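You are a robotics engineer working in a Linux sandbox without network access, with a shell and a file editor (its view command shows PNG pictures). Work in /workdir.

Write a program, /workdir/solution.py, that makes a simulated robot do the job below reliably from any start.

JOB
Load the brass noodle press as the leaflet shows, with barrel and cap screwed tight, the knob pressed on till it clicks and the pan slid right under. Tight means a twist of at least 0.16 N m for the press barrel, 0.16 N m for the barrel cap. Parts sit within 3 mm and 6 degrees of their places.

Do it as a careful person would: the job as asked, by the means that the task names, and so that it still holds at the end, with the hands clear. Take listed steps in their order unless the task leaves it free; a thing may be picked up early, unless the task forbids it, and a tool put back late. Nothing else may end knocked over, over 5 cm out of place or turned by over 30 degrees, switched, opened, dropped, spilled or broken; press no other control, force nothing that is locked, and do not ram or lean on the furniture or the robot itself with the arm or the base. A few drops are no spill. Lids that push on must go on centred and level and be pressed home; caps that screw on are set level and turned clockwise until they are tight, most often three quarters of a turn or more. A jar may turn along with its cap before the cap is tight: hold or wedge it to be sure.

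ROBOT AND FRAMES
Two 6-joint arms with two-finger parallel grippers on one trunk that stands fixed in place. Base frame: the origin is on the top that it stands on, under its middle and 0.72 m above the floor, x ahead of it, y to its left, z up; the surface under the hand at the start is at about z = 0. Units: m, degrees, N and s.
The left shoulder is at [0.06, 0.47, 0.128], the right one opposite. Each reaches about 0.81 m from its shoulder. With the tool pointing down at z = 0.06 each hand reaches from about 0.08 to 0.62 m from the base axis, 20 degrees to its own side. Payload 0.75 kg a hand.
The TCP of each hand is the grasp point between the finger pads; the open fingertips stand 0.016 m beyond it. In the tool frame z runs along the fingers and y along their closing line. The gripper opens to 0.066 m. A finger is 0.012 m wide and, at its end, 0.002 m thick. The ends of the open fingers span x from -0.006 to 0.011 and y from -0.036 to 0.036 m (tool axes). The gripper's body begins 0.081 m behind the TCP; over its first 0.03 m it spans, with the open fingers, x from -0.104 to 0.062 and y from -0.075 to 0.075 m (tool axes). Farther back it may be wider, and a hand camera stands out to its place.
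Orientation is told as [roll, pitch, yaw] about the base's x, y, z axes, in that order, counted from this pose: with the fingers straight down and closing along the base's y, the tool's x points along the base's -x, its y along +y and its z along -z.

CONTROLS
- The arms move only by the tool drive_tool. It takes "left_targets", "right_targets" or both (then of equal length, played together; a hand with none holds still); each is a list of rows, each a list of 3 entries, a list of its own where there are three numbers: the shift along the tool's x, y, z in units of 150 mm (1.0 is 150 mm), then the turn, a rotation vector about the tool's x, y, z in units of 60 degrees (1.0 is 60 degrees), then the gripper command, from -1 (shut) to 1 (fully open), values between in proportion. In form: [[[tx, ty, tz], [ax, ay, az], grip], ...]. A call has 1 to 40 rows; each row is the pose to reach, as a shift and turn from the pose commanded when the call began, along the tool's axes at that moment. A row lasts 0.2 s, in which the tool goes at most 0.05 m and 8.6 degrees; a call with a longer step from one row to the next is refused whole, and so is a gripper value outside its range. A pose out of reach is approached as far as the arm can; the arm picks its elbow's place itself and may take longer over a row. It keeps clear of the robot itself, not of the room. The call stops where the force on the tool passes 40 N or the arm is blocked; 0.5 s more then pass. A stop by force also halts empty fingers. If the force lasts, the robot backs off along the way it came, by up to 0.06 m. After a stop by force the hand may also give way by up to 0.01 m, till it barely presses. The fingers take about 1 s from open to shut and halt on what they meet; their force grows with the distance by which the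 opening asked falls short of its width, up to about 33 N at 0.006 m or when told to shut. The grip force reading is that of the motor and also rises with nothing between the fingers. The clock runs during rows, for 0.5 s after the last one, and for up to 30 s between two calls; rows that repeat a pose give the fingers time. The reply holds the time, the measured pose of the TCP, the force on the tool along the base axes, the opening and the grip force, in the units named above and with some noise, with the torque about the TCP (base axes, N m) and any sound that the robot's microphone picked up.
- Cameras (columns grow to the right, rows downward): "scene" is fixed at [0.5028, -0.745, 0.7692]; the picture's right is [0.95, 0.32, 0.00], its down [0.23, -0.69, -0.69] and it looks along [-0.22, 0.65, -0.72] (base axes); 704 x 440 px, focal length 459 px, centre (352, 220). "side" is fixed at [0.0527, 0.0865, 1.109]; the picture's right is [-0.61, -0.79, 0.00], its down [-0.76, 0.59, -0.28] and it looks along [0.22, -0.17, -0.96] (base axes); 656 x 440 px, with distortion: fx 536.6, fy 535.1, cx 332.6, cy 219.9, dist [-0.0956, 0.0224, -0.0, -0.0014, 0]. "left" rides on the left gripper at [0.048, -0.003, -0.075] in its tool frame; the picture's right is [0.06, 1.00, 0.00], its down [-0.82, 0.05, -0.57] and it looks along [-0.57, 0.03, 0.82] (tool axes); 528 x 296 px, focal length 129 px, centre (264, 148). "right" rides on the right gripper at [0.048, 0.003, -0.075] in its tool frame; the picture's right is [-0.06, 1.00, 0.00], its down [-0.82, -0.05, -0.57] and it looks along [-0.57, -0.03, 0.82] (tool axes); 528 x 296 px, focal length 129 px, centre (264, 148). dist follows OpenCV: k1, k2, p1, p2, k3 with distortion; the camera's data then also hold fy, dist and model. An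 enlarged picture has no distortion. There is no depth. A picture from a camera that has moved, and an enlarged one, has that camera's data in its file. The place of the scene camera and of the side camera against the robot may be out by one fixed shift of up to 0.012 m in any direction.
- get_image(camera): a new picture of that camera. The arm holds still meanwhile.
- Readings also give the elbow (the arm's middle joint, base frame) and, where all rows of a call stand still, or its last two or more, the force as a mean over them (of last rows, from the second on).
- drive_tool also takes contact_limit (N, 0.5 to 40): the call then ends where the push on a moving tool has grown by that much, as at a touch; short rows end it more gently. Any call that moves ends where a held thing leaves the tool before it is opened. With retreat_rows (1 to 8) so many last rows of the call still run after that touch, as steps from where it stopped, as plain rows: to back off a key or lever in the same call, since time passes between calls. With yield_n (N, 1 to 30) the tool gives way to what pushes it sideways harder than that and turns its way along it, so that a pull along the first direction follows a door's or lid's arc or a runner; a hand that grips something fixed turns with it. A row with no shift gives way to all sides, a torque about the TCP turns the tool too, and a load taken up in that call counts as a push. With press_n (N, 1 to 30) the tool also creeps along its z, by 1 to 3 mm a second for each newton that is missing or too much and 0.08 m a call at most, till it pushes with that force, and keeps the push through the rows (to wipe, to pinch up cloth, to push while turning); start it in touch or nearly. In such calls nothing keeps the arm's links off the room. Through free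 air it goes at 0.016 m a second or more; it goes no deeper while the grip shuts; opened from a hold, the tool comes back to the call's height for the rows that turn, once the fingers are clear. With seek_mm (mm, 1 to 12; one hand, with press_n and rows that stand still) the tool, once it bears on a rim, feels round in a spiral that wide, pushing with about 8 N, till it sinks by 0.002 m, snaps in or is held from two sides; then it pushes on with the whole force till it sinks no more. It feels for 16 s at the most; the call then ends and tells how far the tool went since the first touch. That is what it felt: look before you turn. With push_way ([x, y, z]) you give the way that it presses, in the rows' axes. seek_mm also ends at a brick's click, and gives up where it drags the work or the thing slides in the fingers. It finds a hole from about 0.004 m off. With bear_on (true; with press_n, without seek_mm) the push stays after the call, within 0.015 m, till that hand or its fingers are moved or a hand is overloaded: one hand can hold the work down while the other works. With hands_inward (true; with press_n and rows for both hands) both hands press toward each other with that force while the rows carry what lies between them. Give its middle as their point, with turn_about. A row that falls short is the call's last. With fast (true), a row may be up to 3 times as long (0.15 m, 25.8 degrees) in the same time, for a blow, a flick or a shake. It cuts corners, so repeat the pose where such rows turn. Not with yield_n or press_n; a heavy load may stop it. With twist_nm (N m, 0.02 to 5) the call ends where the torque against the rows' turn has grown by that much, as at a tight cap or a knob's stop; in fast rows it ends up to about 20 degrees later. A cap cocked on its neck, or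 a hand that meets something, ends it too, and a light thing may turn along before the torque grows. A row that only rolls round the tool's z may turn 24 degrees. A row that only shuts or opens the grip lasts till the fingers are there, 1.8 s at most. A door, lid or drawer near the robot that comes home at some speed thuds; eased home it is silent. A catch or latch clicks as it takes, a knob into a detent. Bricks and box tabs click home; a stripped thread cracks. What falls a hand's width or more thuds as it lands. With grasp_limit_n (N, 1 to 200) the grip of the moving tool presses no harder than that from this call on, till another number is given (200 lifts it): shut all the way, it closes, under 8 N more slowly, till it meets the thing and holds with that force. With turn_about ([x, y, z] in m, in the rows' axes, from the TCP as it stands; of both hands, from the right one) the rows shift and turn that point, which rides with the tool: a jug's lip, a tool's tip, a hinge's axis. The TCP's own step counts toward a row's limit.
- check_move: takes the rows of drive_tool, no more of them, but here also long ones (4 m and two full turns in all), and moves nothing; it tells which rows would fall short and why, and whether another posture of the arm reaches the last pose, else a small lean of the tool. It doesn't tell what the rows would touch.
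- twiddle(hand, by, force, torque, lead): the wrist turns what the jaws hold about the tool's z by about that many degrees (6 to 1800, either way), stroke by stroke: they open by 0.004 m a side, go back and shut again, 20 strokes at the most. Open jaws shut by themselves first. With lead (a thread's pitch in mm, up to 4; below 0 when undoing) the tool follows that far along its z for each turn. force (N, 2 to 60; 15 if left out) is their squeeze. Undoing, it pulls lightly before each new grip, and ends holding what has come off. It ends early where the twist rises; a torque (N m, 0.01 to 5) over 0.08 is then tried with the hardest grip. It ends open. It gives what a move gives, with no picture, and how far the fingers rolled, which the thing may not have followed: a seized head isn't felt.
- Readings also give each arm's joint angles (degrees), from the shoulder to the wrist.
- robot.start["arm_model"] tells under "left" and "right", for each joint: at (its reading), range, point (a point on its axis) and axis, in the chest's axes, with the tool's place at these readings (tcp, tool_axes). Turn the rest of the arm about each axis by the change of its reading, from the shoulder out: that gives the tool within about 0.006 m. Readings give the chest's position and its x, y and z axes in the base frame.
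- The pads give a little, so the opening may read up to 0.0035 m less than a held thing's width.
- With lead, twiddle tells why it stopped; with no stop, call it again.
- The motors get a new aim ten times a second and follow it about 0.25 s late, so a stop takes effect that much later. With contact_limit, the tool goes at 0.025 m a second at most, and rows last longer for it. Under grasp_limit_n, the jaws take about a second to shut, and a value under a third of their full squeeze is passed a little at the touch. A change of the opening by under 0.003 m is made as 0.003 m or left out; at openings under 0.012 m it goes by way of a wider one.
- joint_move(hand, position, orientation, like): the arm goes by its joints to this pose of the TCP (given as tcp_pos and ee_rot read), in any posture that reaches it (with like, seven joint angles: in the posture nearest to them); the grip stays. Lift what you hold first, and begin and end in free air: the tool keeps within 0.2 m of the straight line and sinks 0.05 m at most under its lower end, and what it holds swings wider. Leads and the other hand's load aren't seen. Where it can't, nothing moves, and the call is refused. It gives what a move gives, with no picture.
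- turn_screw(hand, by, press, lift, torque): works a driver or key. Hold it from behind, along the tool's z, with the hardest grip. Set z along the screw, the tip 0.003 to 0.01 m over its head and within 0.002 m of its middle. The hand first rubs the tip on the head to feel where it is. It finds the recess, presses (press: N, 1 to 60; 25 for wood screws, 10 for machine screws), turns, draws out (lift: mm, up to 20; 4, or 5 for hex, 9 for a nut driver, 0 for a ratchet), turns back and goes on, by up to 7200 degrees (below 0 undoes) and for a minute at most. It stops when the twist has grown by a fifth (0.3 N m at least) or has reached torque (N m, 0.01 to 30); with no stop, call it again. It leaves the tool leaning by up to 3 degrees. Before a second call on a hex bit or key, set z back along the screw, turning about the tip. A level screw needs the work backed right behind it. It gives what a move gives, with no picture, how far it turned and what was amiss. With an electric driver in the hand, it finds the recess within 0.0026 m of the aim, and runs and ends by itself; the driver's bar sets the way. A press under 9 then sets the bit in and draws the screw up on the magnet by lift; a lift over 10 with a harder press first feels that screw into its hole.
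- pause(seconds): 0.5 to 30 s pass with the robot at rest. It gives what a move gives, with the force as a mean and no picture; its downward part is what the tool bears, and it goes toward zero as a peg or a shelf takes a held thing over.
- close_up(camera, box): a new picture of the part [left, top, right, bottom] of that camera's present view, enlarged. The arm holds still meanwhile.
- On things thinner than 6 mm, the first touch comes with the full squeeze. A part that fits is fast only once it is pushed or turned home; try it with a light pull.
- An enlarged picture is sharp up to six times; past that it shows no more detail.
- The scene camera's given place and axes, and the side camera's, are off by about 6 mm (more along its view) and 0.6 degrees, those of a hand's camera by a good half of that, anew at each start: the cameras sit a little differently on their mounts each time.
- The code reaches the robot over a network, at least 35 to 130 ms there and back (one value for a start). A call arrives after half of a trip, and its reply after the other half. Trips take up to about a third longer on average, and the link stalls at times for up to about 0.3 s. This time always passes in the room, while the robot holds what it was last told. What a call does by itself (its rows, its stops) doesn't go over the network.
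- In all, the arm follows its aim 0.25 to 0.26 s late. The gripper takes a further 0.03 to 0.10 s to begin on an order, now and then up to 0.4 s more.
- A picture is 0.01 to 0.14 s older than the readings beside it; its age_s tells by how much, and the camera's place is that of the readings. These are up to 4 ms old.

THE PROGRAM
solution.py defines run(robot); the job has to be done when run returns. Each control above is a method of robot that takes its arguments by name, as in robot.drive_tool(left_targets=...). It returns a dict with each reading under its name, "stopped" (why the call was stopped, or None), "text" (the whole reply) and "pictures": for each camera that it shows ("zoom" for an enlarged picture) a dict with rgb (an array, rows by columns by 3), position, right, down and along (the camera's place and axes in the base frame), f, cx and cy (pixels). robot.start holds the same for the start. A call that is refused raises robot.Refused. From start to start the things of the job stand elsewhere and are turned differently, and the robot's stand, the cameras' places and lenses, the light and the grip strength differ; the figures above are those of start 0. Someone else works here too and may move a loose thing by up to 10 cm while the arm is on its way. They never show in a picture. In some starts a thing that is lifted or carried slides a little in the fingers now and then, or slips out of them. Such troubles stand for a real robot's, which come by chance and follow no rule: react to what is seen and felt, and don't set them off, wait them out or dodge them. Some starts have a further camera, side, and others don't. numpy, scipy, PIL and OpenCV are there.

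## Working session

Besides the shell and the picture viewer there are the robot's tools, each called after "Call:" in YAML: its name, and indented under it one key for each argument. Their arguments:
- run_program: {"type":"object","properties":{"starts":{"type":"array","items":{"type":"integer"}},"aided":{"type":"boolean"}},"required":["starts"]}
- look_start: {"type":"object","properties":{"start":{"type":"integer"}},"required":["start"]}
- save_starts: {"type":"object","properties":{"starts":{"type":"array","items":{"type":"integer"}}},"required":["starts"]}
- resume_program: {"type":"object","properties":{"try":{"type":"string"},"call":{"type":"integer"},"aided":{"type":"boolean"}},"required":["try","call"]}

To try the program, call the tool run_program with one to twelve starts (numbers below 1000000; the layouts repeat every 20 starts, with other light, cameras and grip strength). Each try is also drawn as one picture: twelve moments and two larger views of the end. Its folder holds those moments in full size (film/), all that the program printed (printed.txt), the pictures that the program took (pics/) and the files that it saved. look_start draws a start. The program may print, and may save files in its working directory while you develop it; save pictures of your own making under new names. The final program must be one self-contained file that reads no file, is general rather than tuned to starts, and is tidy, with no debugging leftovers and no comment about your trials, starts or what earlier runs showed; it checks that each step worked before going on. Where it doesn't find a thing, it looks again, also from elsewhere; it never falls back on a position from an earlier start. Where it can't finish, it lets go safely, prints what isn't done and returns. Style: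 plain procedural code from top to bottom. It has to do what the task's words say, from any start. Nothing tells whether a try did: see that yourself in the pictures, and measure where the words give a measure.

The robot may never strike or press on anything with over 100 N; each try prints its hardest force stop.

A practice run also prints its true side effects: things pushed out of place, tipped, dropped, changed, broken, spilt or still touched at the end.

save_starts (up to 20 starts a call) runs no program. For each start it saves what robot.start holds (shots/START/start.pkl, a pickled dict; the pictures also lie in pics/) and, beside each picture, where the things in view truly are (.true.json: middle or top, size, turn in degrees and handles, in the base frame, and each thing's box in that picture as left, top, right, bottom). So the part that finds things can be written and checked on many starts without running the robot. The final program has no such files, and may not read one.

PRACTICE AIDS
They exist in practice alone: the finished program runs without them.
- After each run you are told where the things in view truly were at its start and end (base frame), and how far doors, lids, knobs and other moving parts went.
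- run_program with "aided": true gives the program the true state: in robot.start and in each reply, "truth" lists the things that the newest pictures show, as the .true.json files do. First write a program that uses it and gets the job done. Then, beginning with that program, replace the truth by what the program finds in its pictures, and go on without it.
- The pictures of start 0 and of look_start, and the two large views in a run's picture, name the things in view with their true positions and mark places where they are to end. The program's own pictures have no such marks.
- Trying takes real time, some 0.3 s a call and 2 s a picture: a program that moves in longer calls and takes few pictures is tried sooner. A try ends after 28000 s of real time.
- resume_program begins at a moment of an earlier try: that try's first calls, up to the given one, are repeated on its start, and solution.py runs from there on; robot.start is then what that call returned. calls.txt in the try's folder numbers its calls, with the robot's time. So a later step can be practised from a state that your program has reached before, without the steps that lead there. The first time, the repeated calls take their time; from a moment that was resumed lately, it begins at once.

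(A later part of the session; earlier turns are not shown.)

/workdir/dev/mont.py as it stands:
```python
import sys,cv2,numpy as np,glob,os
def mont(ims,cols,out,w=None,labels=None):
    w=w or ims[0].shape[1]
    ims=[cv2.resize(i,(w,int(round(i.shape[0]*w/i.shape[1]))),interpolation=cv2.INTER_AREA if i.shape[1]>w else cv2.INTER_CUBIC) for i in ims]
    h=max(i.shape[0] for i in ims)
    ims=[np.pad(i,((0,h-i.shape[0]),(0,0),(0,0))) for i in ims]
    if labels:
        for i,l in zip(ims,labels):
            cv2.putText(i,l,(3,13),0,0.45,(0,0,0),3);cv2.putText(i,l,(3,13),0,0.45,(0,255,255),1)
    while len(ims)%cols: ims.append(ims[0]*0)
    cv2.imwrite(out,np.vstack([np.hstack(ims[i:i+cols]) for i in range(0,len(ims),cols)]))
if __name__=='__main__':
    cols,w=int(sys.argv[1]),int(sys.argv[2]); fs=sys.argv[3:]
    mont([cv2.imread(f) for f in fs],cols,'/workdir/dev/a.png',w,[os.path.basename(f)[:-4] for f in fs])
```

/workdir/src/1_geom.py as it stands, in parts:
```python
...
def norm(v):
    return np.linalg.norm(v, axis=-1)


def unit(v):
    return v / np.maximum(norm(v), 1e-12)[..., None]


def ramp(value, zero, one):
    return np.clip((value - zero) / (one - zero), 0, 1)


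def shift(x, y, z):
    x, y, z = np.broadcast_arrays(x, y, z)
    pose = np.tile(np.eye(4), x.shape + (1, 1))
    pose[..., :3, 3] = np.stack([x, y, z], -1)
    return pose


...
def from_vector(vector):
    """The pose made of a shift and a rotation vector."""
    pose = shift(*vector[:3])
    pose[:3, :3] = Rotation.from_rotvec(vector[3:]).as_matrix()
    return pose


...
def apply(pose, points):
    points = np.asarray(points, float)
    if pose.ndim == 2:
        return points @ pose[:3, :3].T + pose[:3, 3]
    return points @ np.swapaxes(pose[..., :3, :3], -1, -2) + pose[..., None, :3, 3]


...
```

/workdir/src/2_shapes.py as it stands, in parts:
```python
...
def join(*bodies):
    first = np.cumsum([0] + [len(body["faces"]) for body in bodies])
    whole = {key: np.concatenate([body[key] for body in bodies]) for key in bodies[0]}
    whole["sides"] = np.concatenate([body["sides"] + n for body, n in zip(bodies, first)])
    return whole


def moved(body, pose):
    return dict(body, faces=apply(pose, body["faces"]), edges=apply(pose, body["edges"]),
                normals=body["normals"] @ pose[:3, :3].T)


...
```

Call:
run_program:
  starts: [0,1,2,3,4,5,6,7,8,9]
  aided: true

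```text
start 0: the program ran to its end; ended at 11 s after 20 calls; force stops 0; side effects: none; picture: runs/007_start0/film.png
truly, at the start (base frame, m): die cup middle [0.118, -0.005, 0.009], turned 62.0 degrees; pandan dough middle [0.218, 0.289, 0.023], turned 11.0 degrees; piston middle [0.164, -0.271, 0.044], turned 170.0 degrees; catch pan middle [0.469, -0.33, 0.02], turned 157.0 degrees; press barrel middle [0.478, 0.2, 0.026], turned 30.0 degrees; barrel cap middle [0.316, -0.121, 0.009], turned -36.0 degrees; push knob middle [0.478, -0.156, 0.016], turned -50.0 degrees; flat dough saucer middle [0.29, 0.35, 0.003], turned -90.0 degrees; leaflet middle [0.681, 0.077, 0.133], turned -86.0 degrees
truly, at the end (base frame, m): die cup middle [0.118, -0.005, 0.009], turned 62.0 degrees; pandan dough middle [0.218, 0.289, 0.023], turned 11.0 degrees; piston middle [0.164, -0.271, 0.044], turned 170.0 degrees; catch pan middle [0.469, -0.33, 0.02], turned 157.0 degrees; press barrel middle [0.478, 0.2, 0.026], turned 30.0 degrees; barrel cap middle [0.316, -0.121, 0.009], turned -36.0 degrees; push knob middle [0.478, -0.156, 0.016], turned -50.0 degrees; flat dough saucer middle [0.29, 0.35, 0.003], turned -90.0 degrees

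start 1: the program ran to its end; ended at 10 s after 20 calls; force stops 0; side effects: none; picture: runs/007_start1/film.png
truly, at the start (base frame, m): die cup middle [0.183, 0.201, 0.009], turned 157.0 degrees; pandan dough middle [0.039, -0.082, 0.023], turned -102.0 degrees; piston middle [0.124, 0.083, 0.044], turned 42.0 degrees; catch pan middle [0.332, -0.373, 0.02], turned 180.0 degrees; press barrel middle [0.311, 0.057, 0.026], turned 93.0 degrees; barrel cap middle [0.024, -0.2, 0.009], turned 178.0 degrees; push knob middle [0.14, -0.241, 0.016], turned 57.0 degrees; leaflet middle [0.479, -0.05, 0.133], turned -87.0 degrees; flat dough saucer middle [0.09, 0.25, 0.003], turned -90.0 degrees; colander middle [0.47, 0.39, 0.063], turned -82.0 degrees
truly, at the end (base frame, m): die cup middle [0.183, 0.201, 0.009], turned 157.0 degrees; pandan dough middle [0.039, -0.082, 0.023], turned -102.0 degrees; piston middle [0.124, 0.083, 0.044], turned 42.0 degrees; catch pan middle [0.332, -0.373, 0.02], turned 180.0 degrees; press barrel middle [0.311, 0.057, 0.026], turned 93.0 degrees; barrel cap middle [0.024, -0.2, 0.009], turned 178.0 degrees; push knob middle [0.14, -0.241, 0.016], turned 57.0 degrees; colander middle [0.47, 0.39, 0.063], turned -82.0 degrees; flat dough saucer middle [0.09, 0.25, 0.003], turned -90.0 degrees

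start 2: the program ran to its end; ended at 10 s after 20 calls; force stops 0; side effects: none; picture: runs/007_start2/film.png
truly, at the start (base frame, m): die cup middle [0.16, 0.015, 0.009], turned -82.0 degrees; pandan dough middle [0.336, 0.281, 0.023], turned 105.0 degrees; piston middle [0.132, -0.195, 0.044], turned 1.0 degrees; catch pan middle [0.414, -0.344, 0.02], turned 8.0 degrees; press barrel middle [0.321, 0.177, 0.026], turned 78.0 degrees; barrel cap middle [0.217, -0.149, 0.009], turned -159.0 degrees; push knob middle [0.334, -0.193, 0.016], turned 24.0 degrees; leaflet middle [0.565, 0.0, 0.133], turned -91.0 degrees; flat dough saucer middle [0.24, 0.3, 0.003], turned -90.0 degrees
truly, at the end (base frame, m): die cup middle [0.16, 0.015, 0.009], turned -82.0 degrees; pandan dough middle [0.336, 0.281, 0.023], turned 105.0 degrees; piston middle [0.132, -0.195, 0.044], turned 1.0 degrees; catch pan middle [0.414, -0.344, 0.02], turned 8.0 degrees; press barrel middle [0.321, 0.177, 0.026], turned 78.0 degrees; barrel cap middle [0.217, -0.149, 0.009], turned -159.0 degrees; push knob middle [0.334, -0.193, 0.016], turned 24.0 degrees; flat dough saucer middle [0.24, 0.3, 0.003], turned -90.0 degrees

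start 3: the program ran to its end; ended at 11 s after 20 calls; force stops 0; side effects: none; picture: runs/007_start3/film.png
truly, at the start (base frame, m): die cup middle [0.442, 0.082, 0.009], turned -133.0 degrees; pandan dough middle [0.411, 0.389, 0.023], turned 63.0 degrees; piston middle [0.196, -0.21, 0.044], turned -25.0 degrees; catch pan middle [0.347, -0.259, 0.02], turned -134.0 degrees; press barrel middle [0.333, 0.26, 0.026], turned 15.0 degrees; barrel cap middle [0.321, -0.034, 0.009], turned -140.0 degrees; push knob middle [0.125, -0.097, 0.016], turned 167.0 degrees; flat dough saucer middle [0.24, 0.4, 0.003], turned -90.0 degrees; leaflet middle [0.634, 0.059, 0.133], turned -90.0 degrees
truly, at the end (base frame, m): die cup middle [0.442, 0.082, 0.009], turned -133.0 degrees; pandan dough middle [0.411, 0.389, 0.023], turned 63.0 degrees; piston middle [0.196, -0.21, 0.044], turned -25.0 degrees; catch pan middle [0.347, -0.259, 0.02], turned -134.0 degrees; press barrel middle [0.333, 0.26, 0.026], turned 15.0 degrees; barrel cap middle [0.321, -0.034, 0.009], turned -140.0 degrees; push knob middle [0.125, -0.097, 0.016], turned 167.0 degrees; flat dough saucer middle [0.24, 0.4, 0.003], turned -90.0 degrees

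start 4: the program ran to its end; ended at 10 s after 20 calls; force stops 0; side effects: none; picture: runs/007_start4/film.png
truly, at the start (base frame, m): die cup middle [0.128, 0.111, 0.009], turned -25.0 degrees; pandan dough middle [0.195, 0.1, 0.023], turned 5.0 degrees; piston middle [0.514, -0.098, 0.044], turned 40.0 degrees; catch pan middle [0.251, -0.366, 0.02], turned -145.0 degrees; press barrel middle [0.386, 0.139, 0.026], turned -136.0 degrees; barrel cap middle [0.199, -0.11, 0.009], turned 91.0 degrees; push knob middle [0.265, -0.157, 0.016], turned 174.0 degrees; flat dough saucer middle [0.29, 0.25, 0.003], turned -90.0 degrees; leaflet middle [0.686, -0.034, 0.133], turned -92.0 degrees
truly, at the end (base frame, m): die cup middle [0.128, 0.111, 0.009], turned -25.0 degrees; pandan dough middle [0.195, 0.1, 0.023], turned 5.0 degrees; piston middle [0.514, -0.098, 0.044], turned 40.0 degrees; catch pan middle [0.251, -0.366, 0.02], turned -145.0 degrees; press barrel middle [0.386, 0.139, 0.026], turned -136.0 degrees; barrel cap middle [0.199, -0.11, 0.009], turned 91.0 degrees; push knob middle [0.265, -0.157, 0.016], turned 174.0 degrees; flat dough saucer middle [0.29, 0.25, 0.003], turned -90.0 degrees

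start 5: the program ran to its end; ended at 10 s after 20 calls; force stops 0; side effects: none; picture: runs/007_start5/film.png
truly, at the start (base frame, m): die cup middle [0.144, 0.06, 0.009], turned 175.0 degrees; pandan dough middle [0.186, 0.117, 0.023], turned -20.0 degrees; piston middle [0.43, -0.194, 0.044], turned 68.0 degrees; catch pan middle [0.392, -0.352, 0.02], turned 32.0 degrees; press barrel middle [0.411, 0.234, 0.026], turned -74.0 degrees; barrel cap middle [0.321, -0.197, 0.009], turned 7.0 degrees; push knob middle [0.081, -0.124, 0.016], turned -8.0 degrees; flat dough saucer middle [0.24, 0.3, 0.003], turned -90.0 degrees; leaflet middle [0.6, 0.001, 0.133], turned -88.0 degrees
truly, at the end (base frame, m): die cup middle [0.144, 0.06, 0.009], turned 175.0 degrees; pandan dough middle [0.186, 0.117, 0.023], turned -20.0 degrees; piston middle [0.43, -0.194, 0.044], turned 68.0 degrees; catch pan middle [0.392, -0.352, 0.02], turned 32.0 degrees; press barrel middle [0.411, 0.234, 0.026], turned -74.0 degrees; barrel cap middle [0.321, -0.197, 0.009], turned 7.0 degrees; push knob middle [0.081, -0.124, 0.016], turned -8.0 degrees; flat dough saucer middle [0.24, 0.3, 0.003], turned -90.0 degrees

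start 6: the program ran to its end; ended at 12 s after 20 calls; force stops 0; side effects: none; picture: runs/007_start6/film.png
truly, at the start (base frame, m): die cup middle [0.166, -0.054, 0.009], turned -27.0 degrees; pandan dough middle [0.324, 0.391, 0.023], turned 179.0 degrees; piston middle [0.39, 0.116, 0.044], turned 139.0 degrees; catch pan middle [0.366, -0.282, 0.02], turned -136.0 degrees; press barrel middle [0.434, 0.204, 0.026], turned -18.0 degrees; barrel cap middle [0.403, -0.126, 0.009], turned 92.0 degrees; push knob middle [0.097, -0.246, 0.016], turned 90.0 degrees; flat dough saucer middle [0.24, 0.3, 0.003], turned -90.0 degrees; leaflet middle [0.621, 0.03, 0.133], turned -83.0 degrees
truly, at the end (base frame, m): die cup middle [0.166, -0.054, 0.009], turned -27.0 degrees; pandan dough middle [0.324, 0.391, 0.023], turned 179.0 degrees; piston middle [0.39, 0.116, 0.044], turned 139.0 degrees; catch pan middle [0.366, -0.282, 0.02], turned -136.0 degrees; press barrel middle [0.434, 0.204, 0.026], turned -18.0 degrees; barrel cap middle [0.403, -0.126, 0.009], turned 92.0 degrees; push knob middle [0.097, -0.246, 0.016], turned 90.0 degrees; flat dough saucer middle [0.24, 0.3, 0.003], turned -90.0 degrees

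start 7: the program ran to its end; ended at 11 s after 20 calls; force stops 0; side effects: none; picture: runs/007_start7/film.png
truly, at the start (base frame, m): die cup middle [0.148, -0.151, 0.009], turned -125.0 degrees; pandan dough middle [0.24, 0.078, 0.023], turned 64.0 degrees; piston middle [0.175, -0.064, 0.044], turned -32.0 degrees; catch pan middle [0.447, -0.434, 0.02], turned -23.0 degrees; press barrel middle [0.408, 0.14, 0.026], turned 132.0 degrees; barrel cap middle [0.258, -0.203, 0.009], turned -67.0 degrees; push knob middle [0.27, -0.327, 0.016], turned -129.0 degrees; flat dough saucer middle [0.24, 0.25, 0.003], turned -90.0 degrees; leaflet middle [0.615, -0.054, 0.133], turned -94.0 degrees
truly, at the end (base frame, m): die cup middle [0.148, -0.151, 0.009], turned -125.0 degrees; pandan dough middle [0.24, 0.078, 0.023], turned 64.0 degrees; piston middle [0.175, -0.064, 0.044], turned -32.0 degrees; catch pan middle [0.447, -0.434, 0.02], turned -23.0 degrees; press barrel middle [0.408, 0.14, 0.026], turned 132.0 degrees; barrel cap middle [0.258, -0.203, 0.009], turned -67.0 degrees; push knob middle [0.27, -0.327, 0.016], turned -129.0 degrees; flat dough saucer middle [0.24, 0.25, 0.003], turned -90.0 degrees

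start 8: the program ran to its end; ended at 10 s after 20 calls; force stops 0; side effects: none; picture: runs/007_start8/film.png
truly, at the start (base frame, m): die cup middle [0.063, 0.248, 0.009], turned 101.0 degrees; pandan dough middle [0.347, 0.215, 0.023], turned -84.0 degrees; piston middle [0.389, -0.18, 0.044], turned 87.0 degrees; catch pan middle [0.337, -0.306, 0.02], turned -25.0 degrees; press barrel middle [0.283, 0.259, 0.026], turned 92.0 degrees; barrel cap middle [0.122, -0.202, 0.009], turned -41.0 degrees; push knob middle [0.225, -0.369, 0.016], turned -4.0 degrees; flat dough saucer middle [0.19, 0.25, 0.003], turned -90.0 degrees; leaflet middle [0.563, -0.106, 0.133], turned -98.0 degrees; colander middle [0.57, 0.39, 0.063], turned -82.0 degrees
truly, at the end (base frame, m): die cup middle [0.063, 0.248, 0.009], turned 101.0 degrees; pandan dough middle [0.347, 0.215, 0.023], turned -84.0 degrees; piston middle [0.389, -0.18, 0.044], turned 87.0 degrees; catch pan middle [0.337, -0.306, 0.02], turned -25.0 degrees; press barrel middle [0.283, 0.259, 0.026], turned 92.0 degrees; barrel cap middle [0.122, -0.202, 0.009], turned -41.0 degrees; push knob middle [0.225, -0.369, 0.016], turned -4.0 degrees; flat dough saucer middle [0.19, 0.25, 0.003], turned -90.0 degrees; colander middle [0.57, 0.39, 0.063], turned -82.0 degrees

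start 9: the program ran to its end; ended at 11 s after 20 calls; force stops 0; side effects: none; picture: runs/007_start9/film.png
truly, at the start (base frame, m): die cup middle [0.124, -0.11, 0.009], turned 120.0 degrees; pandan dough middle [0.383, 0.336, 0.029], turned 82.0 degrees; piston middle [0.04, -0.147, 0.044], turned 20.0 degrees; catch pan middle [0.307, -0.44, 0.02], turned 91.0 degrees; press barrel middle [0.257, 0.136, 0.026], turned -174.0 degrees; barrel cap middle [0.307, -0.217, 0.009], turned -93.0 degrees; push knob middle [0.186, -0.364, 0.016], turned 63.0 degrees; flat dough saucer middle [0.362, 0.305, 0.003], turned -86.0 degrees; colander middle [0.62, 0.39, 0.063], turned -82.0 degrees; leaflet middle [0.533, -0.094, 0.133], turned -85.0 degrees
truly, at the end (base frame, m): die cup middle [0.124, -0.11, 0.009], turned 120.0 degrees; pandan dough middle [0.383, 0.336, 0.029], turned 82.0 degrees; piston middle [0.04, -0.147, 0.044], turned 20.0 degrees; catch pan middle [0.307, -0.44, 0.02], turned 91.0 degrees; press barrel middle [0.257, 0.136, 0.026], turned -174.0 degrees; barrel cap middle [0.307, -0.217, 0.009], turned -93.0 degrees; push knob middle [0.186, -0.364, 0.016], turned 63.0 degrees; flat dough saucer middle [0.362, 0.305, 0.003], turned -86.0 degrees
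```

Call:
run_program:
  starts: [10,11,12,13,14,15,16,17,18,19]
  aided: true

```text
start 10: the program ran to its end; ended at 10 s after 20 calls; force stops 0; side effects: none; picture: runs/008_start10/film.png
truly, at the start (base frame, m): die cup middle [0.322, 0.357, 0.009], turned -110.0 degrees; pandan dough middle [0.254, 0.375, 0.015], turned -33.0 degrees; piston middle [0.206, -0.057, 0.044], turned 68.0 degrees; catch pan middle [0.561, -0.31, 0.02], turned 169.0 degrees; press barrel middle [0.193, 0.128, 0.026], turned 121.0 degrees; barrel cap middle [0.183, -0.144, 0.009], turned -17.0 degrees; push knob middle [0.309, -0.303, 0.016], turned 52.0 degrees; leaflet middle [0.511, 0.022, 0.133], turned -94.0 degrees; flat dough saucer middle [0.215, 0.303, 0.003], turned -75.0 degrees
truly, at the end (base frame, m): die cup middle [0.322, 0.357, 0.009], turned -110.0 degrees; pandan dough middle [0.254, 0.375, 0.015], turned -33.0 degrees; piston middle [0.206, -0.057, 0.044], turned 68.0 degrees; catch pan middle [0.561, -0.31, 0.02], turned 169.0 degrees; press barrel middle [0.193, 0.128, 0.026], turned 121.0 degrees; barrel cap middle [0.183, -0.144, 0.009], turned -17.0 degrees; push knob middle [0.309, -0.303, 0.016], turned 52.0 degrees; flat dough saucer middle [0.215, 0.303, 0.003], turned -75.0 degrees

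start 11: the program ran to its end; ended at 12 s after 20 calls; force stops 0; side effects: none; picture: runs/008_start11/film.png
truly, at the start (base frame, m): die cup middle [0.263, 0.108, 0.009], turned 34.0 degrees; pandan dough middle [0.413, 0.262, 0.023], turned 166.0 degrees; piston middle [0.349, -0.257, 0.044], turned 146.0 degrees; catch pan middle [0.321, -0.377, 0.02], turned -96.0 degrees; press barrel middle [0.465, -0.008, 0.026], turned 35.0 degrees; barrel cap middle [0.219, -0.166, 0.009], turned 133.0 degrees; push knob middle [0.07, -0.186, 0.016], turned 109.0 degrees; flat dough saucer middle [0.24, 0.25, 0.003], turned -90.0 degrees; leaflet middle [0.633, -0.035, 0.133], turned -90.0 degrees
truly, at the end (base frame, m): die cup middle [0.263, 0.108, 0.009], turned 34.0 degrees; pandan dough middle [0.413, 0.262, 0.023], turned 166.0 degrees; piston middle [0.349, -0.257, 0.044], turned 146.0 degrees; catch pan middle [0.321, -0.377, 0.02], turned -96.0 degrees; press barrel middle [0.465, -0.008, 0.026], turned 35.0 degrees; barrel cap middle [0.219, -0.166, 0.009], turned 133.0 degrees; push knob middle [0.07, -0.186, 0.016], turned 109.0 degrees; flat dough saucer middle [0.24, 0.25, 0.003], turned -90.0 degrees

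start 12: the program ran to its end; ended at 12 s after 20 calls; force stops 0; side effects: none; picture: runs/008_start12/film.png
truly, at the start (base frame, m): die cup middle [0.171, 0.182, 0.009], turned -61.0 degrees; pandan dough middle [0.213, 0.033, 0.023], turned 149.0 degrees; piston middle [0.336, -0.156, 0.044], turned -87.0 degrees; catch pan middle [0.363, -0.374, 0.02], turned 67.0 degrees; press barrel middle [0.309, 0.151, 0.026], turned 71.0 degrees; barrel cap middle [0.246, -0.145, 0.009], turned 123.0 degrees; push knob middle [0.165, -0.229, 0.016], turned 149.0 degrees; flat dough saucer middle [0.24, 0.3, 0.003], turned -90.0 degrees; leaflet middle [0.618, 0.04, 0.133], turned -85.0 degrees
truly, at the end (base frame, m): die cup middle [0.171, 0.182, 0.009], turned -61.0 degrees; pandan dough middle [0.213, 0.033, 0.023], turned 149.0 degrees; piston middle [0.336, -0.156, 0.044], turned -87.0 degrees; catch pan middle [0.363, -0.374, 0.02], turned 67.0 degrees; press barrel middle [0.309, 0.151, 0.026], turned 71.0 degrees; barrel cap middle [0.246, -0.145, 0.009], turned 123.0 degrees; push knob middle [0.165, -0.229, 0.016], turned 149.0 degrees; flat dough saucer middle [0.24, 0.3, 0.003], turned -90.0 degrees

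start 13: the program ran to its end; ended at 11 s after 20 calls; force stops 0; side effects: none; picture: runs/008_start13/film.png
truly, at the start (base frame, m): die cup middle [0.226, 0.021, 0.009], turned -134.0 degrees; pandan dough middle [0.185, 0.101, 0.023], turned 113.0 degrees; piston middle [0.487, 0.059, 0.044], turned -10.0 degrees; catch pan middle [0.518, -0.329, 0.02], turned -4.0 degrees; press barrel middle [0.416, 0.193, 0.026], turned 0.0 degrees; barrel cap middle [0.24, -0.081, 0.009], turned -173.0 degrees; push knob middle [0.272, -0.176, 0.016], turned -76.0 degrees; flat dough saucer middle [0.29, 0.25, 0.003], turned -90.0 degrees; leaflet middle [0.684, -0.037, 0.133], turned -89.0 degrees
truly, at the end (base frame, m): die cup middle [0.226, 0.021, 0.009], turned -134.0 degrees; pandan dough middle [0.185, 0.101, 0.023], turned 113.0 degrees; piston middle [0.487, 0.059, 0.044], turned -10.0 degrees; catch pan middle [0.518, -0.329, 0.02], turned -4.0 degrees; press barrel middle [0.416, 0.193, 0.026], turned 0.0 degrees; barrel cap middle [0.24, -0.081, 0.009], turned -173.0 degrees; push knob middle [0.272, -0.176, 0.016], turned -76.0 degrees; flat dough saucer middle [0.29, 0.25, 0.003], turned -90.0 degrees

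start 14: the program ran to its end; ended at 10 s after 20 calls; force stops 0; side effects: none; picture: runs/008_start14/film.png
truly, at the start (base frame, m): die cup middle [0.274, 0.017, 0.009], turned 178.0 degrees; pandan dough middle [0.465, 0.083, 0.023], turned 20.0 degrees; piston middle [0.204, -0.125, 0.044], turned -91.0 degrees; catch pan middle [0.36, -0.297, 0.02], turned 25.0 degrees; press barrel middle [0.252, 0.11, 0.026], turned -99.0 degrees; barrel cap middle [0.208, -0.012, 0.009], turned 0.0 degrees; push knob middle [0.122, -0.194, 0.016], turned 68.0 degrees; flat dough saucer middle [0.29, 0.25, 0.003], turned -90.0 degrees; leaflet middle [0.658, -0.015, 0.133], turned -99.0 degrees
truly, at the end (base frame, m): die cup middle [0.274, 0.017, 0.009], turned 178.0 degrees; pandan dough middle [0.465, 0.083, 0.023], turned 20.0 degrees; piston middle [0.204, -0.125, 0.044], turned -91.0 degrees; catch pan middle [0.36, -0.297, 0.02], turned 25.0 degrees; press barrel middle [0.252, 0.11, 0.026], turned -99.0 degrees; barrel cap middle [0.208, -0.012, 0.009], turned 0.0 degrees; push knob middle [0.122, -0.194, 0.016], turned 68.0 degrees; flat dough saucer middle [0.29, 0.25, 0.003], turned -90.0 degrees

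start 15: the program ran to its end; ended at 12 s after 20 calls; force stops 0; side effects: none; picture: runs/008_start15/film.png
truly, at the start (base frame, m): die cup middle [0.175, -0.209, 0.009], turned 70.0 degrees; pandan dough middle [0.465, 0.039, 0.023], turned 88.0 degrees; piston middle [0.239, -0.025, 0.044], turned -68.0 degrees; catch pan middle [0.454, -0.351, 0.02], turned -6.0 degrees; press barrel middle [0.368, 0.134, 0.026], turned 117.0 degrees; barrel cap middle [0.368, -0.193, 0.009], turned -115.0 degrees; push knob middle [0.052, -0.241, 0.016], turned 31.0 degrees; flat dough saucer middle [0.29, 0.25, 0.003], turned -90.0 degrees; colander middle [0.67, 0.39, 0.063], turned -82.0 degrees; leaflet middle [0.606, -0.03, 0.133], turned -91.0 degrees
truly, at the end (base frame, m): die cup middle [0.175, -0.209, 0.009], turned 70.0 degrees; pandan dough middle [0.465, 0.039, 0.023], turned 88.0 degrees; piston middle [0.239, -0.025, 0.044], turned -68.0 degrees; catch pan middle [0.454, -0.351, 0.02], turned -6.0 degrees; press barrel middle [0.368, 0.134, 0.026], turned 117.0 degrees; barrel cap middle [0.368, -0.193, 0.009], turned -115.0 degrees; push knob middle [0.052, -0.241, 0.016], turned 31.0 degrees; flat dough saucer middle [0.29, 0.25, 0.003], turned -90.0 degrees

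start 16: the program ran to its end; ended at 12 s after 20 calls; force stops 0; side effects: none; picture: runs/008_start16/film.png
truly, at the start (base frame, m): die cup middle [0.395, 0.425, 0.009], turned 52.0 degrees; pandan dough middle [0.361, 0.249, 0.023], turned -111.0 degrees; piston middle [0.461, -0.173, 0.044], turned -147.0 degrees; catch pan middle [0.333, -0.15, 0.02], turned 18.0 degrees; press barrel middle [0.471, 0.264, 0.026], turned -97.0 degrees; barrel cap middle [0.186, -0.022, 0.009], turned -159.0 degrees; push knob middle [0.217, -0.208, 0.016], turned -115.0 degrees; flat dough saucer middle [0.24, 0.4, 0.003], turned -90.0 degrees; leaflet middle [0.628, 0.13, 0.133], turned -92.0 degrees
truly, at the end (base frame, m): die cup middle [0.395, 0.425, 0.009], turned 52.0 degrees; pandan dough middle [0.361, 0.249, 0.023], turned -111.0 degrees; piston middle [0.461, -0.173, 0.044], turned -147.0 degrees; catch pan middle [0.333, -0.15, 0.02], turned 18.0 degrees; press barrel middle [0.471, 0.264, 0.026], turned -97.0 degrees; barrel cap middle [0.186, -0.022, 0.009], turned -159.0 degrees; push knob middle [0.217, -0.208, 0.016], turned -115.0 degrees; flat dough saucer middle [0.24, 0.4, 0.003], turned -90.0 degrees

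start 17: the program ran to its end; ended at 11 s after 20 calls; force stops 0; side effects: none; picture: runs/008_start17/film.png
truly, at the start (base frame, m): die cup middle [0.223, -0.024, 0.009], turned 110.0 degrees; pandan dough middle [0.298, 0.063, 0.023], turned -41.0 degrees; piston middle [0.356, -0.229, 0.044], turned -149.0 degrees; catch pan middle [0.405, -0.398, 0.02], turned 19.0 degrees; press barrel middle [0.51, 0.113, 0.026], turned 38.0 degrees; barrel cap middle [0.235, -0.167, 0.009], turned -109.0 degrees; push knob middle [0.147, -0.158, 0.016], turned -67.0 degrees; flat dough saucer middle [0.29, 0.25, 0.003], turned -90.0 degrees; leaflet middle [0.672, -0.086, 0.133], turned -89.0 degrees
truly, at the end (base frame, m): die cup middle [0.223, -0.024, 0.009], turned 110.0 degrees; pandan dough middle [0.298, 0.063, 0.023], turned -41.0 degrees; piston middle [0.356, -0.229, 0.044], turned -149.0 degrees; catch pan middle [0.405, -0.398, 0.02], turned 19.0 degrees; press barrel middle [0.51, 0.113, 0.026], turned 38.0 degrees; barrel cap middle [0.235, -0.167, 0.009], turned -109.0 degrees; push knob middle [0.147, -0.158, 0.016], turned -67.0 degrees; flat dough saucer middle [0.29, 0.25, 0.003], turned -90.0 degrees

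start 18: the program ran to its end; ended at 10 s after 20 calls; force stops 0; side effects: none; picture: runs/008_start18/film.png
truly, at the start (base frame, m): die cup middle [0.171, 0.103, 0.009], turned 44.0 degrees; pandan dough middle [0.079, 0.155, 0.023], turned 1.0 degrees; piston middle [0.187, -0.037, 0.044], turned 39.0 degrees; catch pan middle [0.424, -0.401, 0.02], turned -76.0 degrees; press barrel middle [0.42, 0.178, 0.026], turned 74.0 degrees; barrel cap middle [0.201, -0.2, 0.009], turned 164.0 degrees; push knob middle [0.297, -0.16, 0.016], turned -103.0 degrees; flat dough saucer middle [0.24, 0.3, 0.003], turned -90.0 degrees; leaflet middle [0.612, 0.0, 0.133], turned -92.0 degrees
truly, at the end (base frame, m): die cup middle [0.171, 0.103, 0.009], turned 44.0 degrees; pandan dough middle [0.079, 0.155, 0.023], turned 1.0 degrees; piston middle [0.187, -0.037, 0.044], turned 39.0 degrees; catch pan middle [0.424, -0.401, 0.02], turned -76.0 degrees; press barrel middle [0.42, 0.178, 0.026], turned 74.0 degrees; barrel cap middle [0.201, -0.2, 0.009], turned 164.0 degrees; push knob middle [0.297, -0.16, 0.016], turned -103.0 degrees; flat dough saucer middle [0.24, 0.3, 0.003], turned -90.0 degrees

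start 19: the program ran to its end; ended at 11 s after 20 calls; force stops 0; side effects: none; picture: runs/008_start19/film.png
truly, at the start (base frame, m): die cup middle [0.423, 0.276, 0.009], turned 58.0 degrees; pandan dough middle [0.267, 0.191, 0.023], turned 31.0 degrees; piston middle [0.382, -0.132, 0.044], turned 103.0 degrees; catch pan middle [0.279, -0.416, 0.02], turned -9.0 degrees; press barrel middle [0.42, 0.07, 0.026], turned 96.0 degrees; barrel cap middle [0.171, -0.067, 0.009], turned 78.0 degrees; push knob middle [0.309, -0.223, 0.016], turned 0.0 degrees; flat dough saucer middle [0.24, 0.3, 0.003], turned -90.0 degrees; leaflet middle [0.621, 0.029, 0.133], turned -84.0 degrees
truly, at the end (base frame, m): die cup middle [0.423, 0.276, 0.009], turned 58.0 degrees; pandan dough middle [0.267, 0.191, 0.023], turned 31.0 degrees; piston middle [0.382, -0.132, 0.044], turned 103.0 degrees; catch pan middle [0.279, -0.416, 0.02], turned -9.0 degrees; press barrel middle [0.42, 0.07, 0.026], turned 96.0 degrees; barrel cap middle [0.171, -0.067, 0.009], turned 78.0 degrees; push knob middle [0.309, -0.223, 0.016], turned 0.0 degrees; flat dough saucer middle [0.24, 0.3, 0.003], turned -90.0 degrees
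```

```bash
cd /workdir; cat > dev/an9.py <<'EOF'
import pickle,sys,glob,cv2,numpy as np
sys.path.insert(0,'dev')
from mont import mont
ims=[]
for s,k in((0,5),(17,4),(10,10),(1,7)):
    log=pickle.load(open(glob.glob(f'runs/00[78]_start{s}/log.pkl')[0],'rb'))
    rgb=log[k]['pic']['rgb']; c=cv2.GaussianBlur(rgb.astype(np.float32),(0,0),1.); l=np.log(c+20); b=l[...,1]-l[...,2]; a=l[...,0]-l[...,1]; L=l[...,1]
    sel=(L>np.percentile(L,50)); b0=np.median(b[sel]); L0=np.median(L[sel])
    y=a+b; y0=np.median(y[sel])
    ims+=[rgb[...,::-1],cv2.applyColorMap(np.clip(128+(y-y0)*600,0,255).astype(np.uint8),cv2.COLORMAP_TURBO),cv2.applyColorMap(np.clip(128+(y-y0+.3*(L-L0))*600,0,255).astype(np.uint8),cv2.COLORMAP_TURBO)]
mont(ims,3,'dev/a.png',440)
EOF
python3 dev/an9.py
```

```text
(no output)
```

View /workdir/dev/a.png

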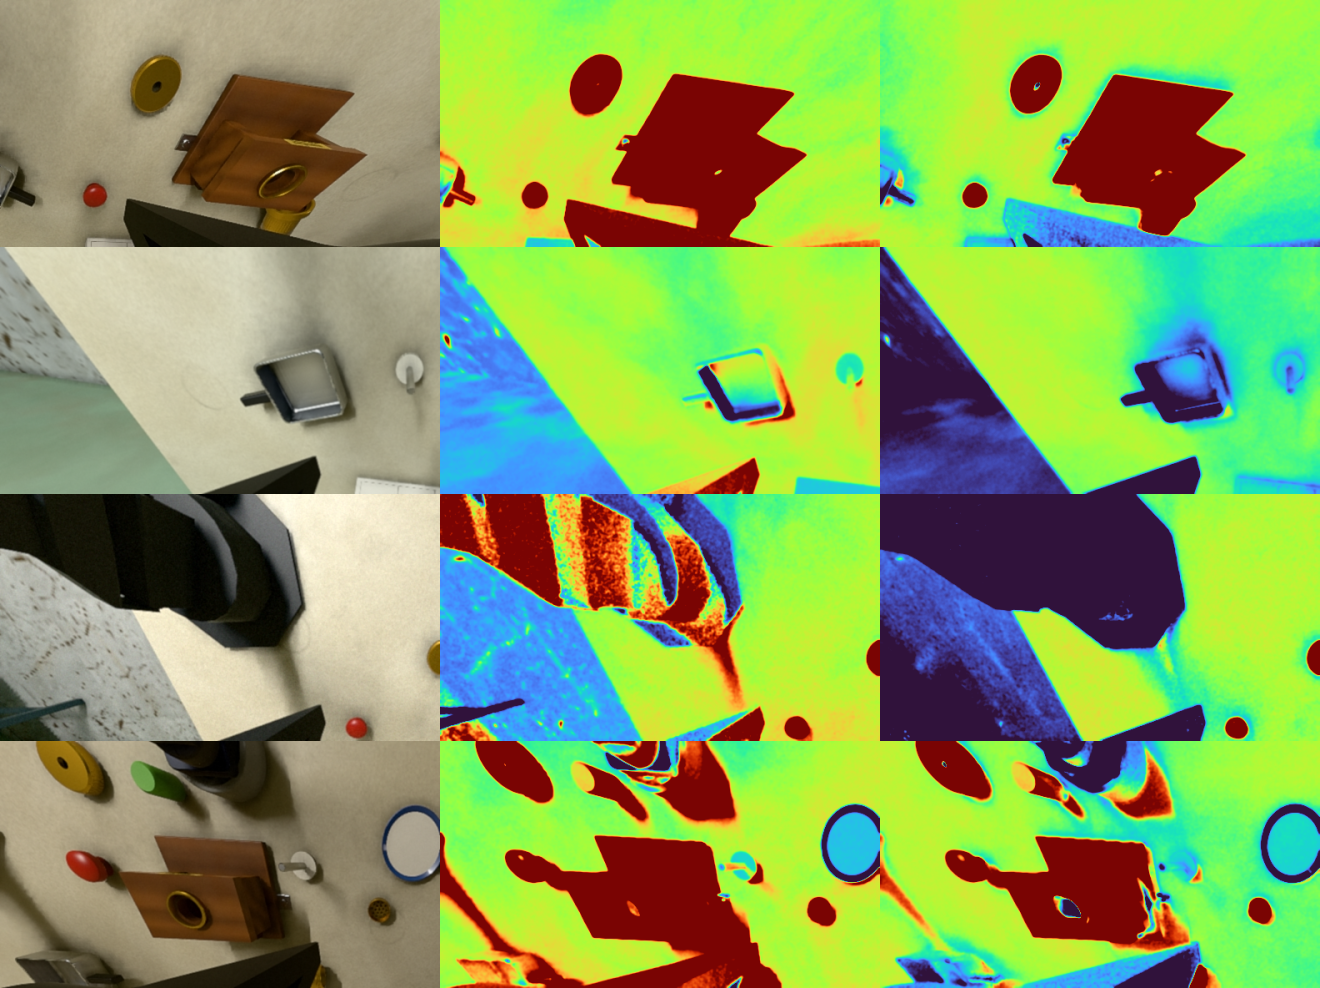

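```bash
cd /workdir && cat > src/3_vision.py <<'EOF'


# ---------------------------------------------------------------- pictures

def told_pose(picture):
    """The camera's pose as the picture tells it: x right, y down, z along."""
    pose = shift(*picture["position"])
    left, _, right = np.linalg.svd(np.c_[picture["right"], picture["down"], picture["along"]])
    pose[:3, :3] = left @ right
    return pose


def view_of(picture, pose, cast_of_camera, covers=()):
    """A picture made ready for fitting. Covers are (body, pose) pairs in front of the scene."""
    rgb = cv2.GaussianBlur(picture["rgb"].astype(np.float32), (0, 0), 0.7) * cast_of_camera
    return dict(pose=pose, f=picture["f"], centre=np.array([picture["cx"], picture["cy"]]),
                size=np.array(rgb.shape[1::-1]), rgb=rgb, covers=list(covers), maps={})


def pixels(view, points):
    """Pixels of points given in the camera's frame."""
    return view["centre"] + view["f"] * points[..., :2] / np.maximum(points[..., 2:], 1e-3)


def project(view, points):
    return pixels(view, apply(inv(view["pose"]), points))


def rays(view, spots):
    return np.concatenate([(spots - view["centre"]) / view["f"], np.ones(spots.shape[:-1] + (1,))], -1)


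def at_height(view, spot, height):
    """Where the ray through a pixel comes down to the given height."""
    eye, way = view["pose"][:3, 3], view["pose"][:3, :3] @ rays(view, np.asarray(spot, float))
    return eye + way * (height - eye[Z]) / min(way[Z], -1e-3)


def sample(image, spots):
    spots = (spots - 0.5).astype(np.float32)
    return cv2.remap(image, spots[..., 0], spots[..., 1], cv2.INTER_LINEAR, borderMode=cv2.BORDER_REPLICATE)


def colour_cast(picture):
    """Gains that give the table top its usual beige in this camera."""
    view = view_of(picture, told_pose(picture), np.float32(1))
    grid = np.stack(np.meshgrid(np.linspace(0.05, 0.4, 36), np.linspace(-0.4, 0.4, 81), [0.0]), -1)
    spots = project(view, grid.reshape(-1, 3))
    colours = sample(view["rgb"], spots[np.all((spots > 0) & (spots < view["size"]), 1)][None])[0]
    colours = colours[colours[:, 1] >= np.percentile(colours[:, 1], 60)]
    ratios = np.median(colours / colours[:, 1:2], 0)
    return np.clip(np.array([1.055, 1, 0.825]) / ratios, 0.85, 1.18).astype(np.float32)


def paint_map(view, paint):
    """For each pixel, from 0 to 1, how much it looks like the given paint."""
    if not view["maps"]:
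        logs = np.log(view["rgb"] + 20)
        red, yellow, light = logs[..., 0] - logs[..., 1], logs[..., 1] - logs[..., 2], logs[..., 1]
        table = (ramp(abs(red - 0.05), 0.12, 0.06) * ramp(abs(yellow - 0.2), 0.25, 0.12)
                 * ramp(light, 4.2, 4.7)).astype(np.float32) + 1e-4

        def around(image):
            small = [cv2.GaussianBlur(cv2.resize(layer, None, fx=0.125, fy=0.125, interpolation=cv2.INTER_AREA),
                                      (0, 0), 5) for layer in (image * table, table)]
            return cv2.resize(small[0] / small[1], tuple(map(int, view["size"])))

        warmth = cv2.GaussianBlur(red + yellow, (0, 0), 0.8)
        paler, lighter = around(warmth) - warmth, light - around(light)
        maps = {
            WOOD: ramp(red, 0.15, 0.26) * ramp(red, 0.85, 0.72) * ramp(yellow - 2.8 * red, 0.15, -0.1),
            BRASS: ramp(yellow + 0.5 * np.clip(lighter, -0.5, 0.2), 0.3, 0.6) * ramp(red, 0.09, 0.17)
            * ramp(yellow - 1.9 * red, -0.1, 0.2),
            GREEN: ramp(red, -0.12, -0.28) * ramp(yellow, 0.2, 0.4),
            RED: ramp(red - 0.3 * yellow, 0.4, 0.65),
            WHITE: ramp(paler + 0.15 * np.clip(lighter, -0.3, 0.2), 0.02, 0.08) * ramp(lighter, -0.6, -0.25),
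            STEEL: np.maximum(ramp(paler, 0.02, 0.08), ramp(lighter, -0.15, -0.6)),
            BLACK: ramp(lighter, -0.55, -0.95) * ramp(abs(red - 0.04), 0.22, 0.14),
        }
        view["maps"] = {key: value.astype(np.float32) for key, value in maps.items()}
    return view["maps"][paint]


# ---------------------------------------------------------------- outlines

def cast(body, ways):
    """Depth and face (or -1) that rays from the origin meet first."""
    height = np.sum(body["normals"] * body["faces"][:, 0], 1)
    front = np.flatnonzero(height < 0)
    walls = np.cross(body["faces"][front], np.roll(body["faces"][front], -1, 1)).astype(np.float32)
    inside = np.ones((len(ways), len(front)), bool)
    for k in range(4):
        inside &= ways.astype(np.float32) @ walls[:, k].T <= 1e-12
    ray, face = np.nonzero(inside)
    face = front[face]
    depths = height[face] / np.minimum(np.sum(ways[ray] * body["normals"][face], 1), -1e-9)
    order = np.argsort(-depths)
    depth, met = np.full(len(ways), np.inf), np.full(len(ways), -1)
    depth[ray[order]], met[ray[order]] = depths[order], face[order]
    return depth, met


def outline(view, body, pose, others=()):
    """Points along the body's visible edges, with their outward normals in the picture."""
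    into = inv(view["pose"])
    seen = moved(body, into @ pose)
    facing = np.sum(seen["normals"] * seen["faces"][:, 0], 1) < 0
    first, second = facing[seen["sides"]].T
    use = ((first != second) | (first & second & seen["sharp"])) & (seen["edges"][..., Z].min(1) > 0.012)
    edges, faces = seen["edges"][use], np.where(first, *seen["sides"].T)[use]
    ends = pixels(view, edges)
    lengths = np.minimum(norm(ends[:, 1] - ends[:, 0]), 900)
    step = np.clip(lengths.sum() / 400, 2, 6)
    along = np.arange(step / 2, lengths.sum() - 1e-6, step)
    k = np.searchsorted(np.cumsum(lengths), along)
    points = edges[k, 1] - (edges[k, 1] - edges[k, 0]) * ((np.cumsum(lengths)[k] - along) / lengths[k])[:, None]
    spots = pixels(view, points)
    normals = unit(ends[k, 1] - ends[k, 0]) @ np.array([[0, 1], [-1, 0]])
    inward = pixels(view, points + 1e-4 * unit(seen["faces"][faces[k]].mean(1) - points)) - spots
    normals *= np.where(np.sum(inward * normals, 1) > 0, -1, 1)[:, None]
    within = np.all((spots > 3) & (spots < view["size"] - 3), 1)
    points, spots, normals = points[within], spots[within], normals[within]
    scene = join(seen, *[moved(other, into @ place) for other, place in [*others, *view["covers"]]])
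    depth, met = cast(scene, rays(view, np.concatenate([spots + side * normals for side in (0.05, -1.5, 2.5)])))
    depth, met = depth.reshape(3, -1), met.reshape(3, -1)
    paint = np.where(met < 0, -1, scene["paint"][met])
    clear = ((depth[0] > points[:, Z] - 0.0007) & (depth[2] > points[:, Z] - 0.004)
             & (met[1] >= 0) & (met[1] < len(facing)))
    return dict(points=apply(inv(into @ pose), points[clear]), spots=spots[clear], normals=normals[clear],
                inner=paint[1][clear], border=(paint[1] != paint[2])[clear], share=clear.sum() / max(len(k), 1))


def find_edges(view, line, reach):
    """For each outline point, the offset (pixels) and strength of the likeliest edge near it."""
    step = 0.5 if reach < 12 else 1.0
    side = int(3 / step)
    offsets = step * np.arange(-int(reach / step) - side - 1, int(reach / step) + side + 2)
    spots = line["spots"][:, None] + line["normals"][:, None] * offsets[:, None]
    across = line["normals"][:, None] @ np.array([[0, 1], [-1, 0]])
    colour = sum(sample(view["rgb"], spots + k * across) for k in (-1.3, 0, 1.3)) / 3
    slope = norm(np.gradient(colour, step, axis=1)) / np.sqrt(colour.mean(2) + 20)
    likeness = np.zeros(slope.shape)
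    for paint in np.unique(line["inner"]):
        likeness[line["inner"] == paint] = sample(paint_map(view, paint), spots[line["inner"] == paint])
    total = np.cumsum(likeness, 1)
    i = np.arange(side + 1, len(offsets) - side - 1)
    drop = (total[:, i - 1] - total[:, i - 1 - side] - total[:, i + side] + total[:, i]) / side
    faint = np.isin(line["inner"], (WHITE, STEEL))[:, None]
    worth = np.where(line["border"][:, None], np.clip(1.5 * drop, 0.3 * faint, 1), 0.4 if reach < 5 else 0)
    strength = worth * np.minimum(np.sqrt(slope[:, i]), 2) * ramp(slope[:, i], 0.1, 0.4)
    strength *= (slope[:, i] >= slope[:, i - 1]) & (slope[:, i] > slope[:, i + 1])
    best = np.argmax(strength * np.exp(-0.5 * (offsets[i] / reach) ** 2), 1)
    row, k = np.arange(len(best)), i[best]
    before, peak, after = slope[row, k - 1], slope[row, k], slope[row, k + 1]
    between = np.clip(0.5 * (before - after) / np.minimum(before - 2 * peak + after, -1e-6), -1, 1)
    return offsets[k] + step * between, np.minimum(strength[row, best], 1)


def fit(views, body, pose, spread, reach, others=(), pivot=None):
    """Moves a body from the given pose until its outline lies on the pictures' edges.

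    Spread is how far the pose may be off (three shifts and three turns about the
    pivot, along the base axes) and reach how far from its edges the outline may
    begin. The result's score is the share of the outline that found an edge.
    """
    middle = apply(pose, body["faces"].mean((0, 1)))
    frame = shift(*(middle if pivot is None else pivot))
    prior, change = np.diag(np.asarray(spread, float) ** -2), np.zeros(6)
    scales = [view["f"] / norm(middle - view["pose"][:3, 3]) for view in views]
    stages = int(max(np.log(reach * max(scales) / 2.5), 0) / np.log(1.5)) + 3
    place, known, agree = pose, prior, np.zeros(0)
    for stage in range(stages):
        marks = []
        for view, scale in zip(views, scales):
            line = outline(view, body, place, others)
            if len(line["spots"]) >= 8:
                width = float(np.clip(reach * scale / 1.5 ** max(stage - 1, 0), 2.5, 60))
                marks.append((view, line, width, *find_edges(view, line, width)))
        if not marks:
            return dict(pose=pose, score=0.0, share=0.0, count=0, known=prior)
        for _ in range(3):
            known, pull, agree = prior.copy(), -prior @ change, []
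            for view, line, width, offset, strength in marks:
                points = apply(place, line["points"])
                near = apply(inv(view["pose"]), points)
                miss = offset + np.sum((line["spots"] - pixels(view, near)) * line["normals"], 1)
                way = np.c_[line["normals"], -np.sum(line["normals"] * near[:, :2], 1) / near[:, Z]]
                way = way * view["f"] / near[:, 2:] @ view["pose"][:3, :3].T
                slopes = np.c_[way, np.cross(points - frame[:3, 3] - change[:3], way)]
                weight = strength / (1 + (miss / (0.3 * width)) ** 2) / (0.6 * width) ** 2
                known += slopes.T @ (slopes * weight[:, None])
                pull += slopes.T @ (weight * miss)
                agree.append((ramp(abs(miss), 2.0, 0.8) * ramp(strength, 0.05, 0.3))[line["border"]])
            change += np.linalg.solve(known, pull)
            place = frame @ from_vector(change) @ inv(frame) @ pose
    agree = np.concatenate(agree)
    return dict(pose=place, score=agree.sum() / (len(agree) + 5), count=len(agree), known=known,
                share=max(line["share"] for _, line, *_ in marks))


def silhouette(view, body, pose, paint=None):
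    """A mask of the pixels that the body, or its faces of one paint, would cover."""
    mask = np.zeros(view["size"][::-1], np.uint8)
    faces = apply(inv(view["pose"]) @ pose, body["faces"].reshape(-1, 3)).reshape(-1, 4, 3)
    use = (faces[..., Z].min(1) > 0.005) & (paint is None or body["paint"] == paint)
    for corners in np.clip(pixels(view, faces[use]) - 0.5, -4000, 4000):
        cv2.fillConvexPoly(mask, np.round(corners * 8).astype(np.int32), 1, shift=3)
    return mask
EOF
cat > dev/load.py <<'EOF'
import glob,os
def load(ns,upto='9'):
    for f in sorted(glob.glob('/workdir/src/*.py')):
        if os.path.basename(f)[0]<=upto: exec(compile(open(f).read(),f,'exec'),ns)
def overlay(ns,view,items,z=2,others=()):
    import cv2,numpy as np
    im=cv2.resize(np.clip(view['rgb'][...,::-1],0,255),None,fx=z,fy=z,interpolation=cv2.INTER_CUBIC)
    im=(255*(np.clip(im,0,255)/255.)**.75).astype(np.uint8)
    for body,T in items:
        o=ns['outline'](view,body,T,others)
        for u,b in zip(o['spots'],o['border']):
            cv2.circle(im,tuple(((u*z-.5)*16).astype(int).tolist()),15,(255,0,60) if b else (255,255,0),-1,cv2.LINE_AA,4)
    return im
EOF
cat > dev/an10.py <<'EOF'
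import sys,pickle,time
sys.path.insert(0,'dev')
from load import *; from mont import mont
load(globals())
ims=[]
col={WOOD:(20,70,140),BRASS:(0,255,255),GREEN:(0,255,0),RED:(0,0,255),WHITE:(255,255,255),BLACK:(255,0,255)}
for s,k in((0,2),(17,4),(10,4),(1,7),(16,7),(8,12),(15,2),(19,7)):
    log=pickle.load(open(glob.glob(f'runs/00[78]_start{s}/log.pkl')[0],'rb')); e=log[k]
    st=pickle.load(open(f'shots/{s}/start.pkl','rb'))
    v=view_of(e['pic'],told_pose(e['pic']),colour_cast(st['pictures'][e['h']]))
    m=sum(paint_map(v,p)[...,None]*np.array(c) for p,c in col.items())
    ims+=[e['pic']['rgb'][...,::-1],np.clip(m,0,255).astype(np.uint8)]
mont(ims,4,'dev/a.png',400)
EOF
python3 dev/an10.py
```

```text
(no output)
```

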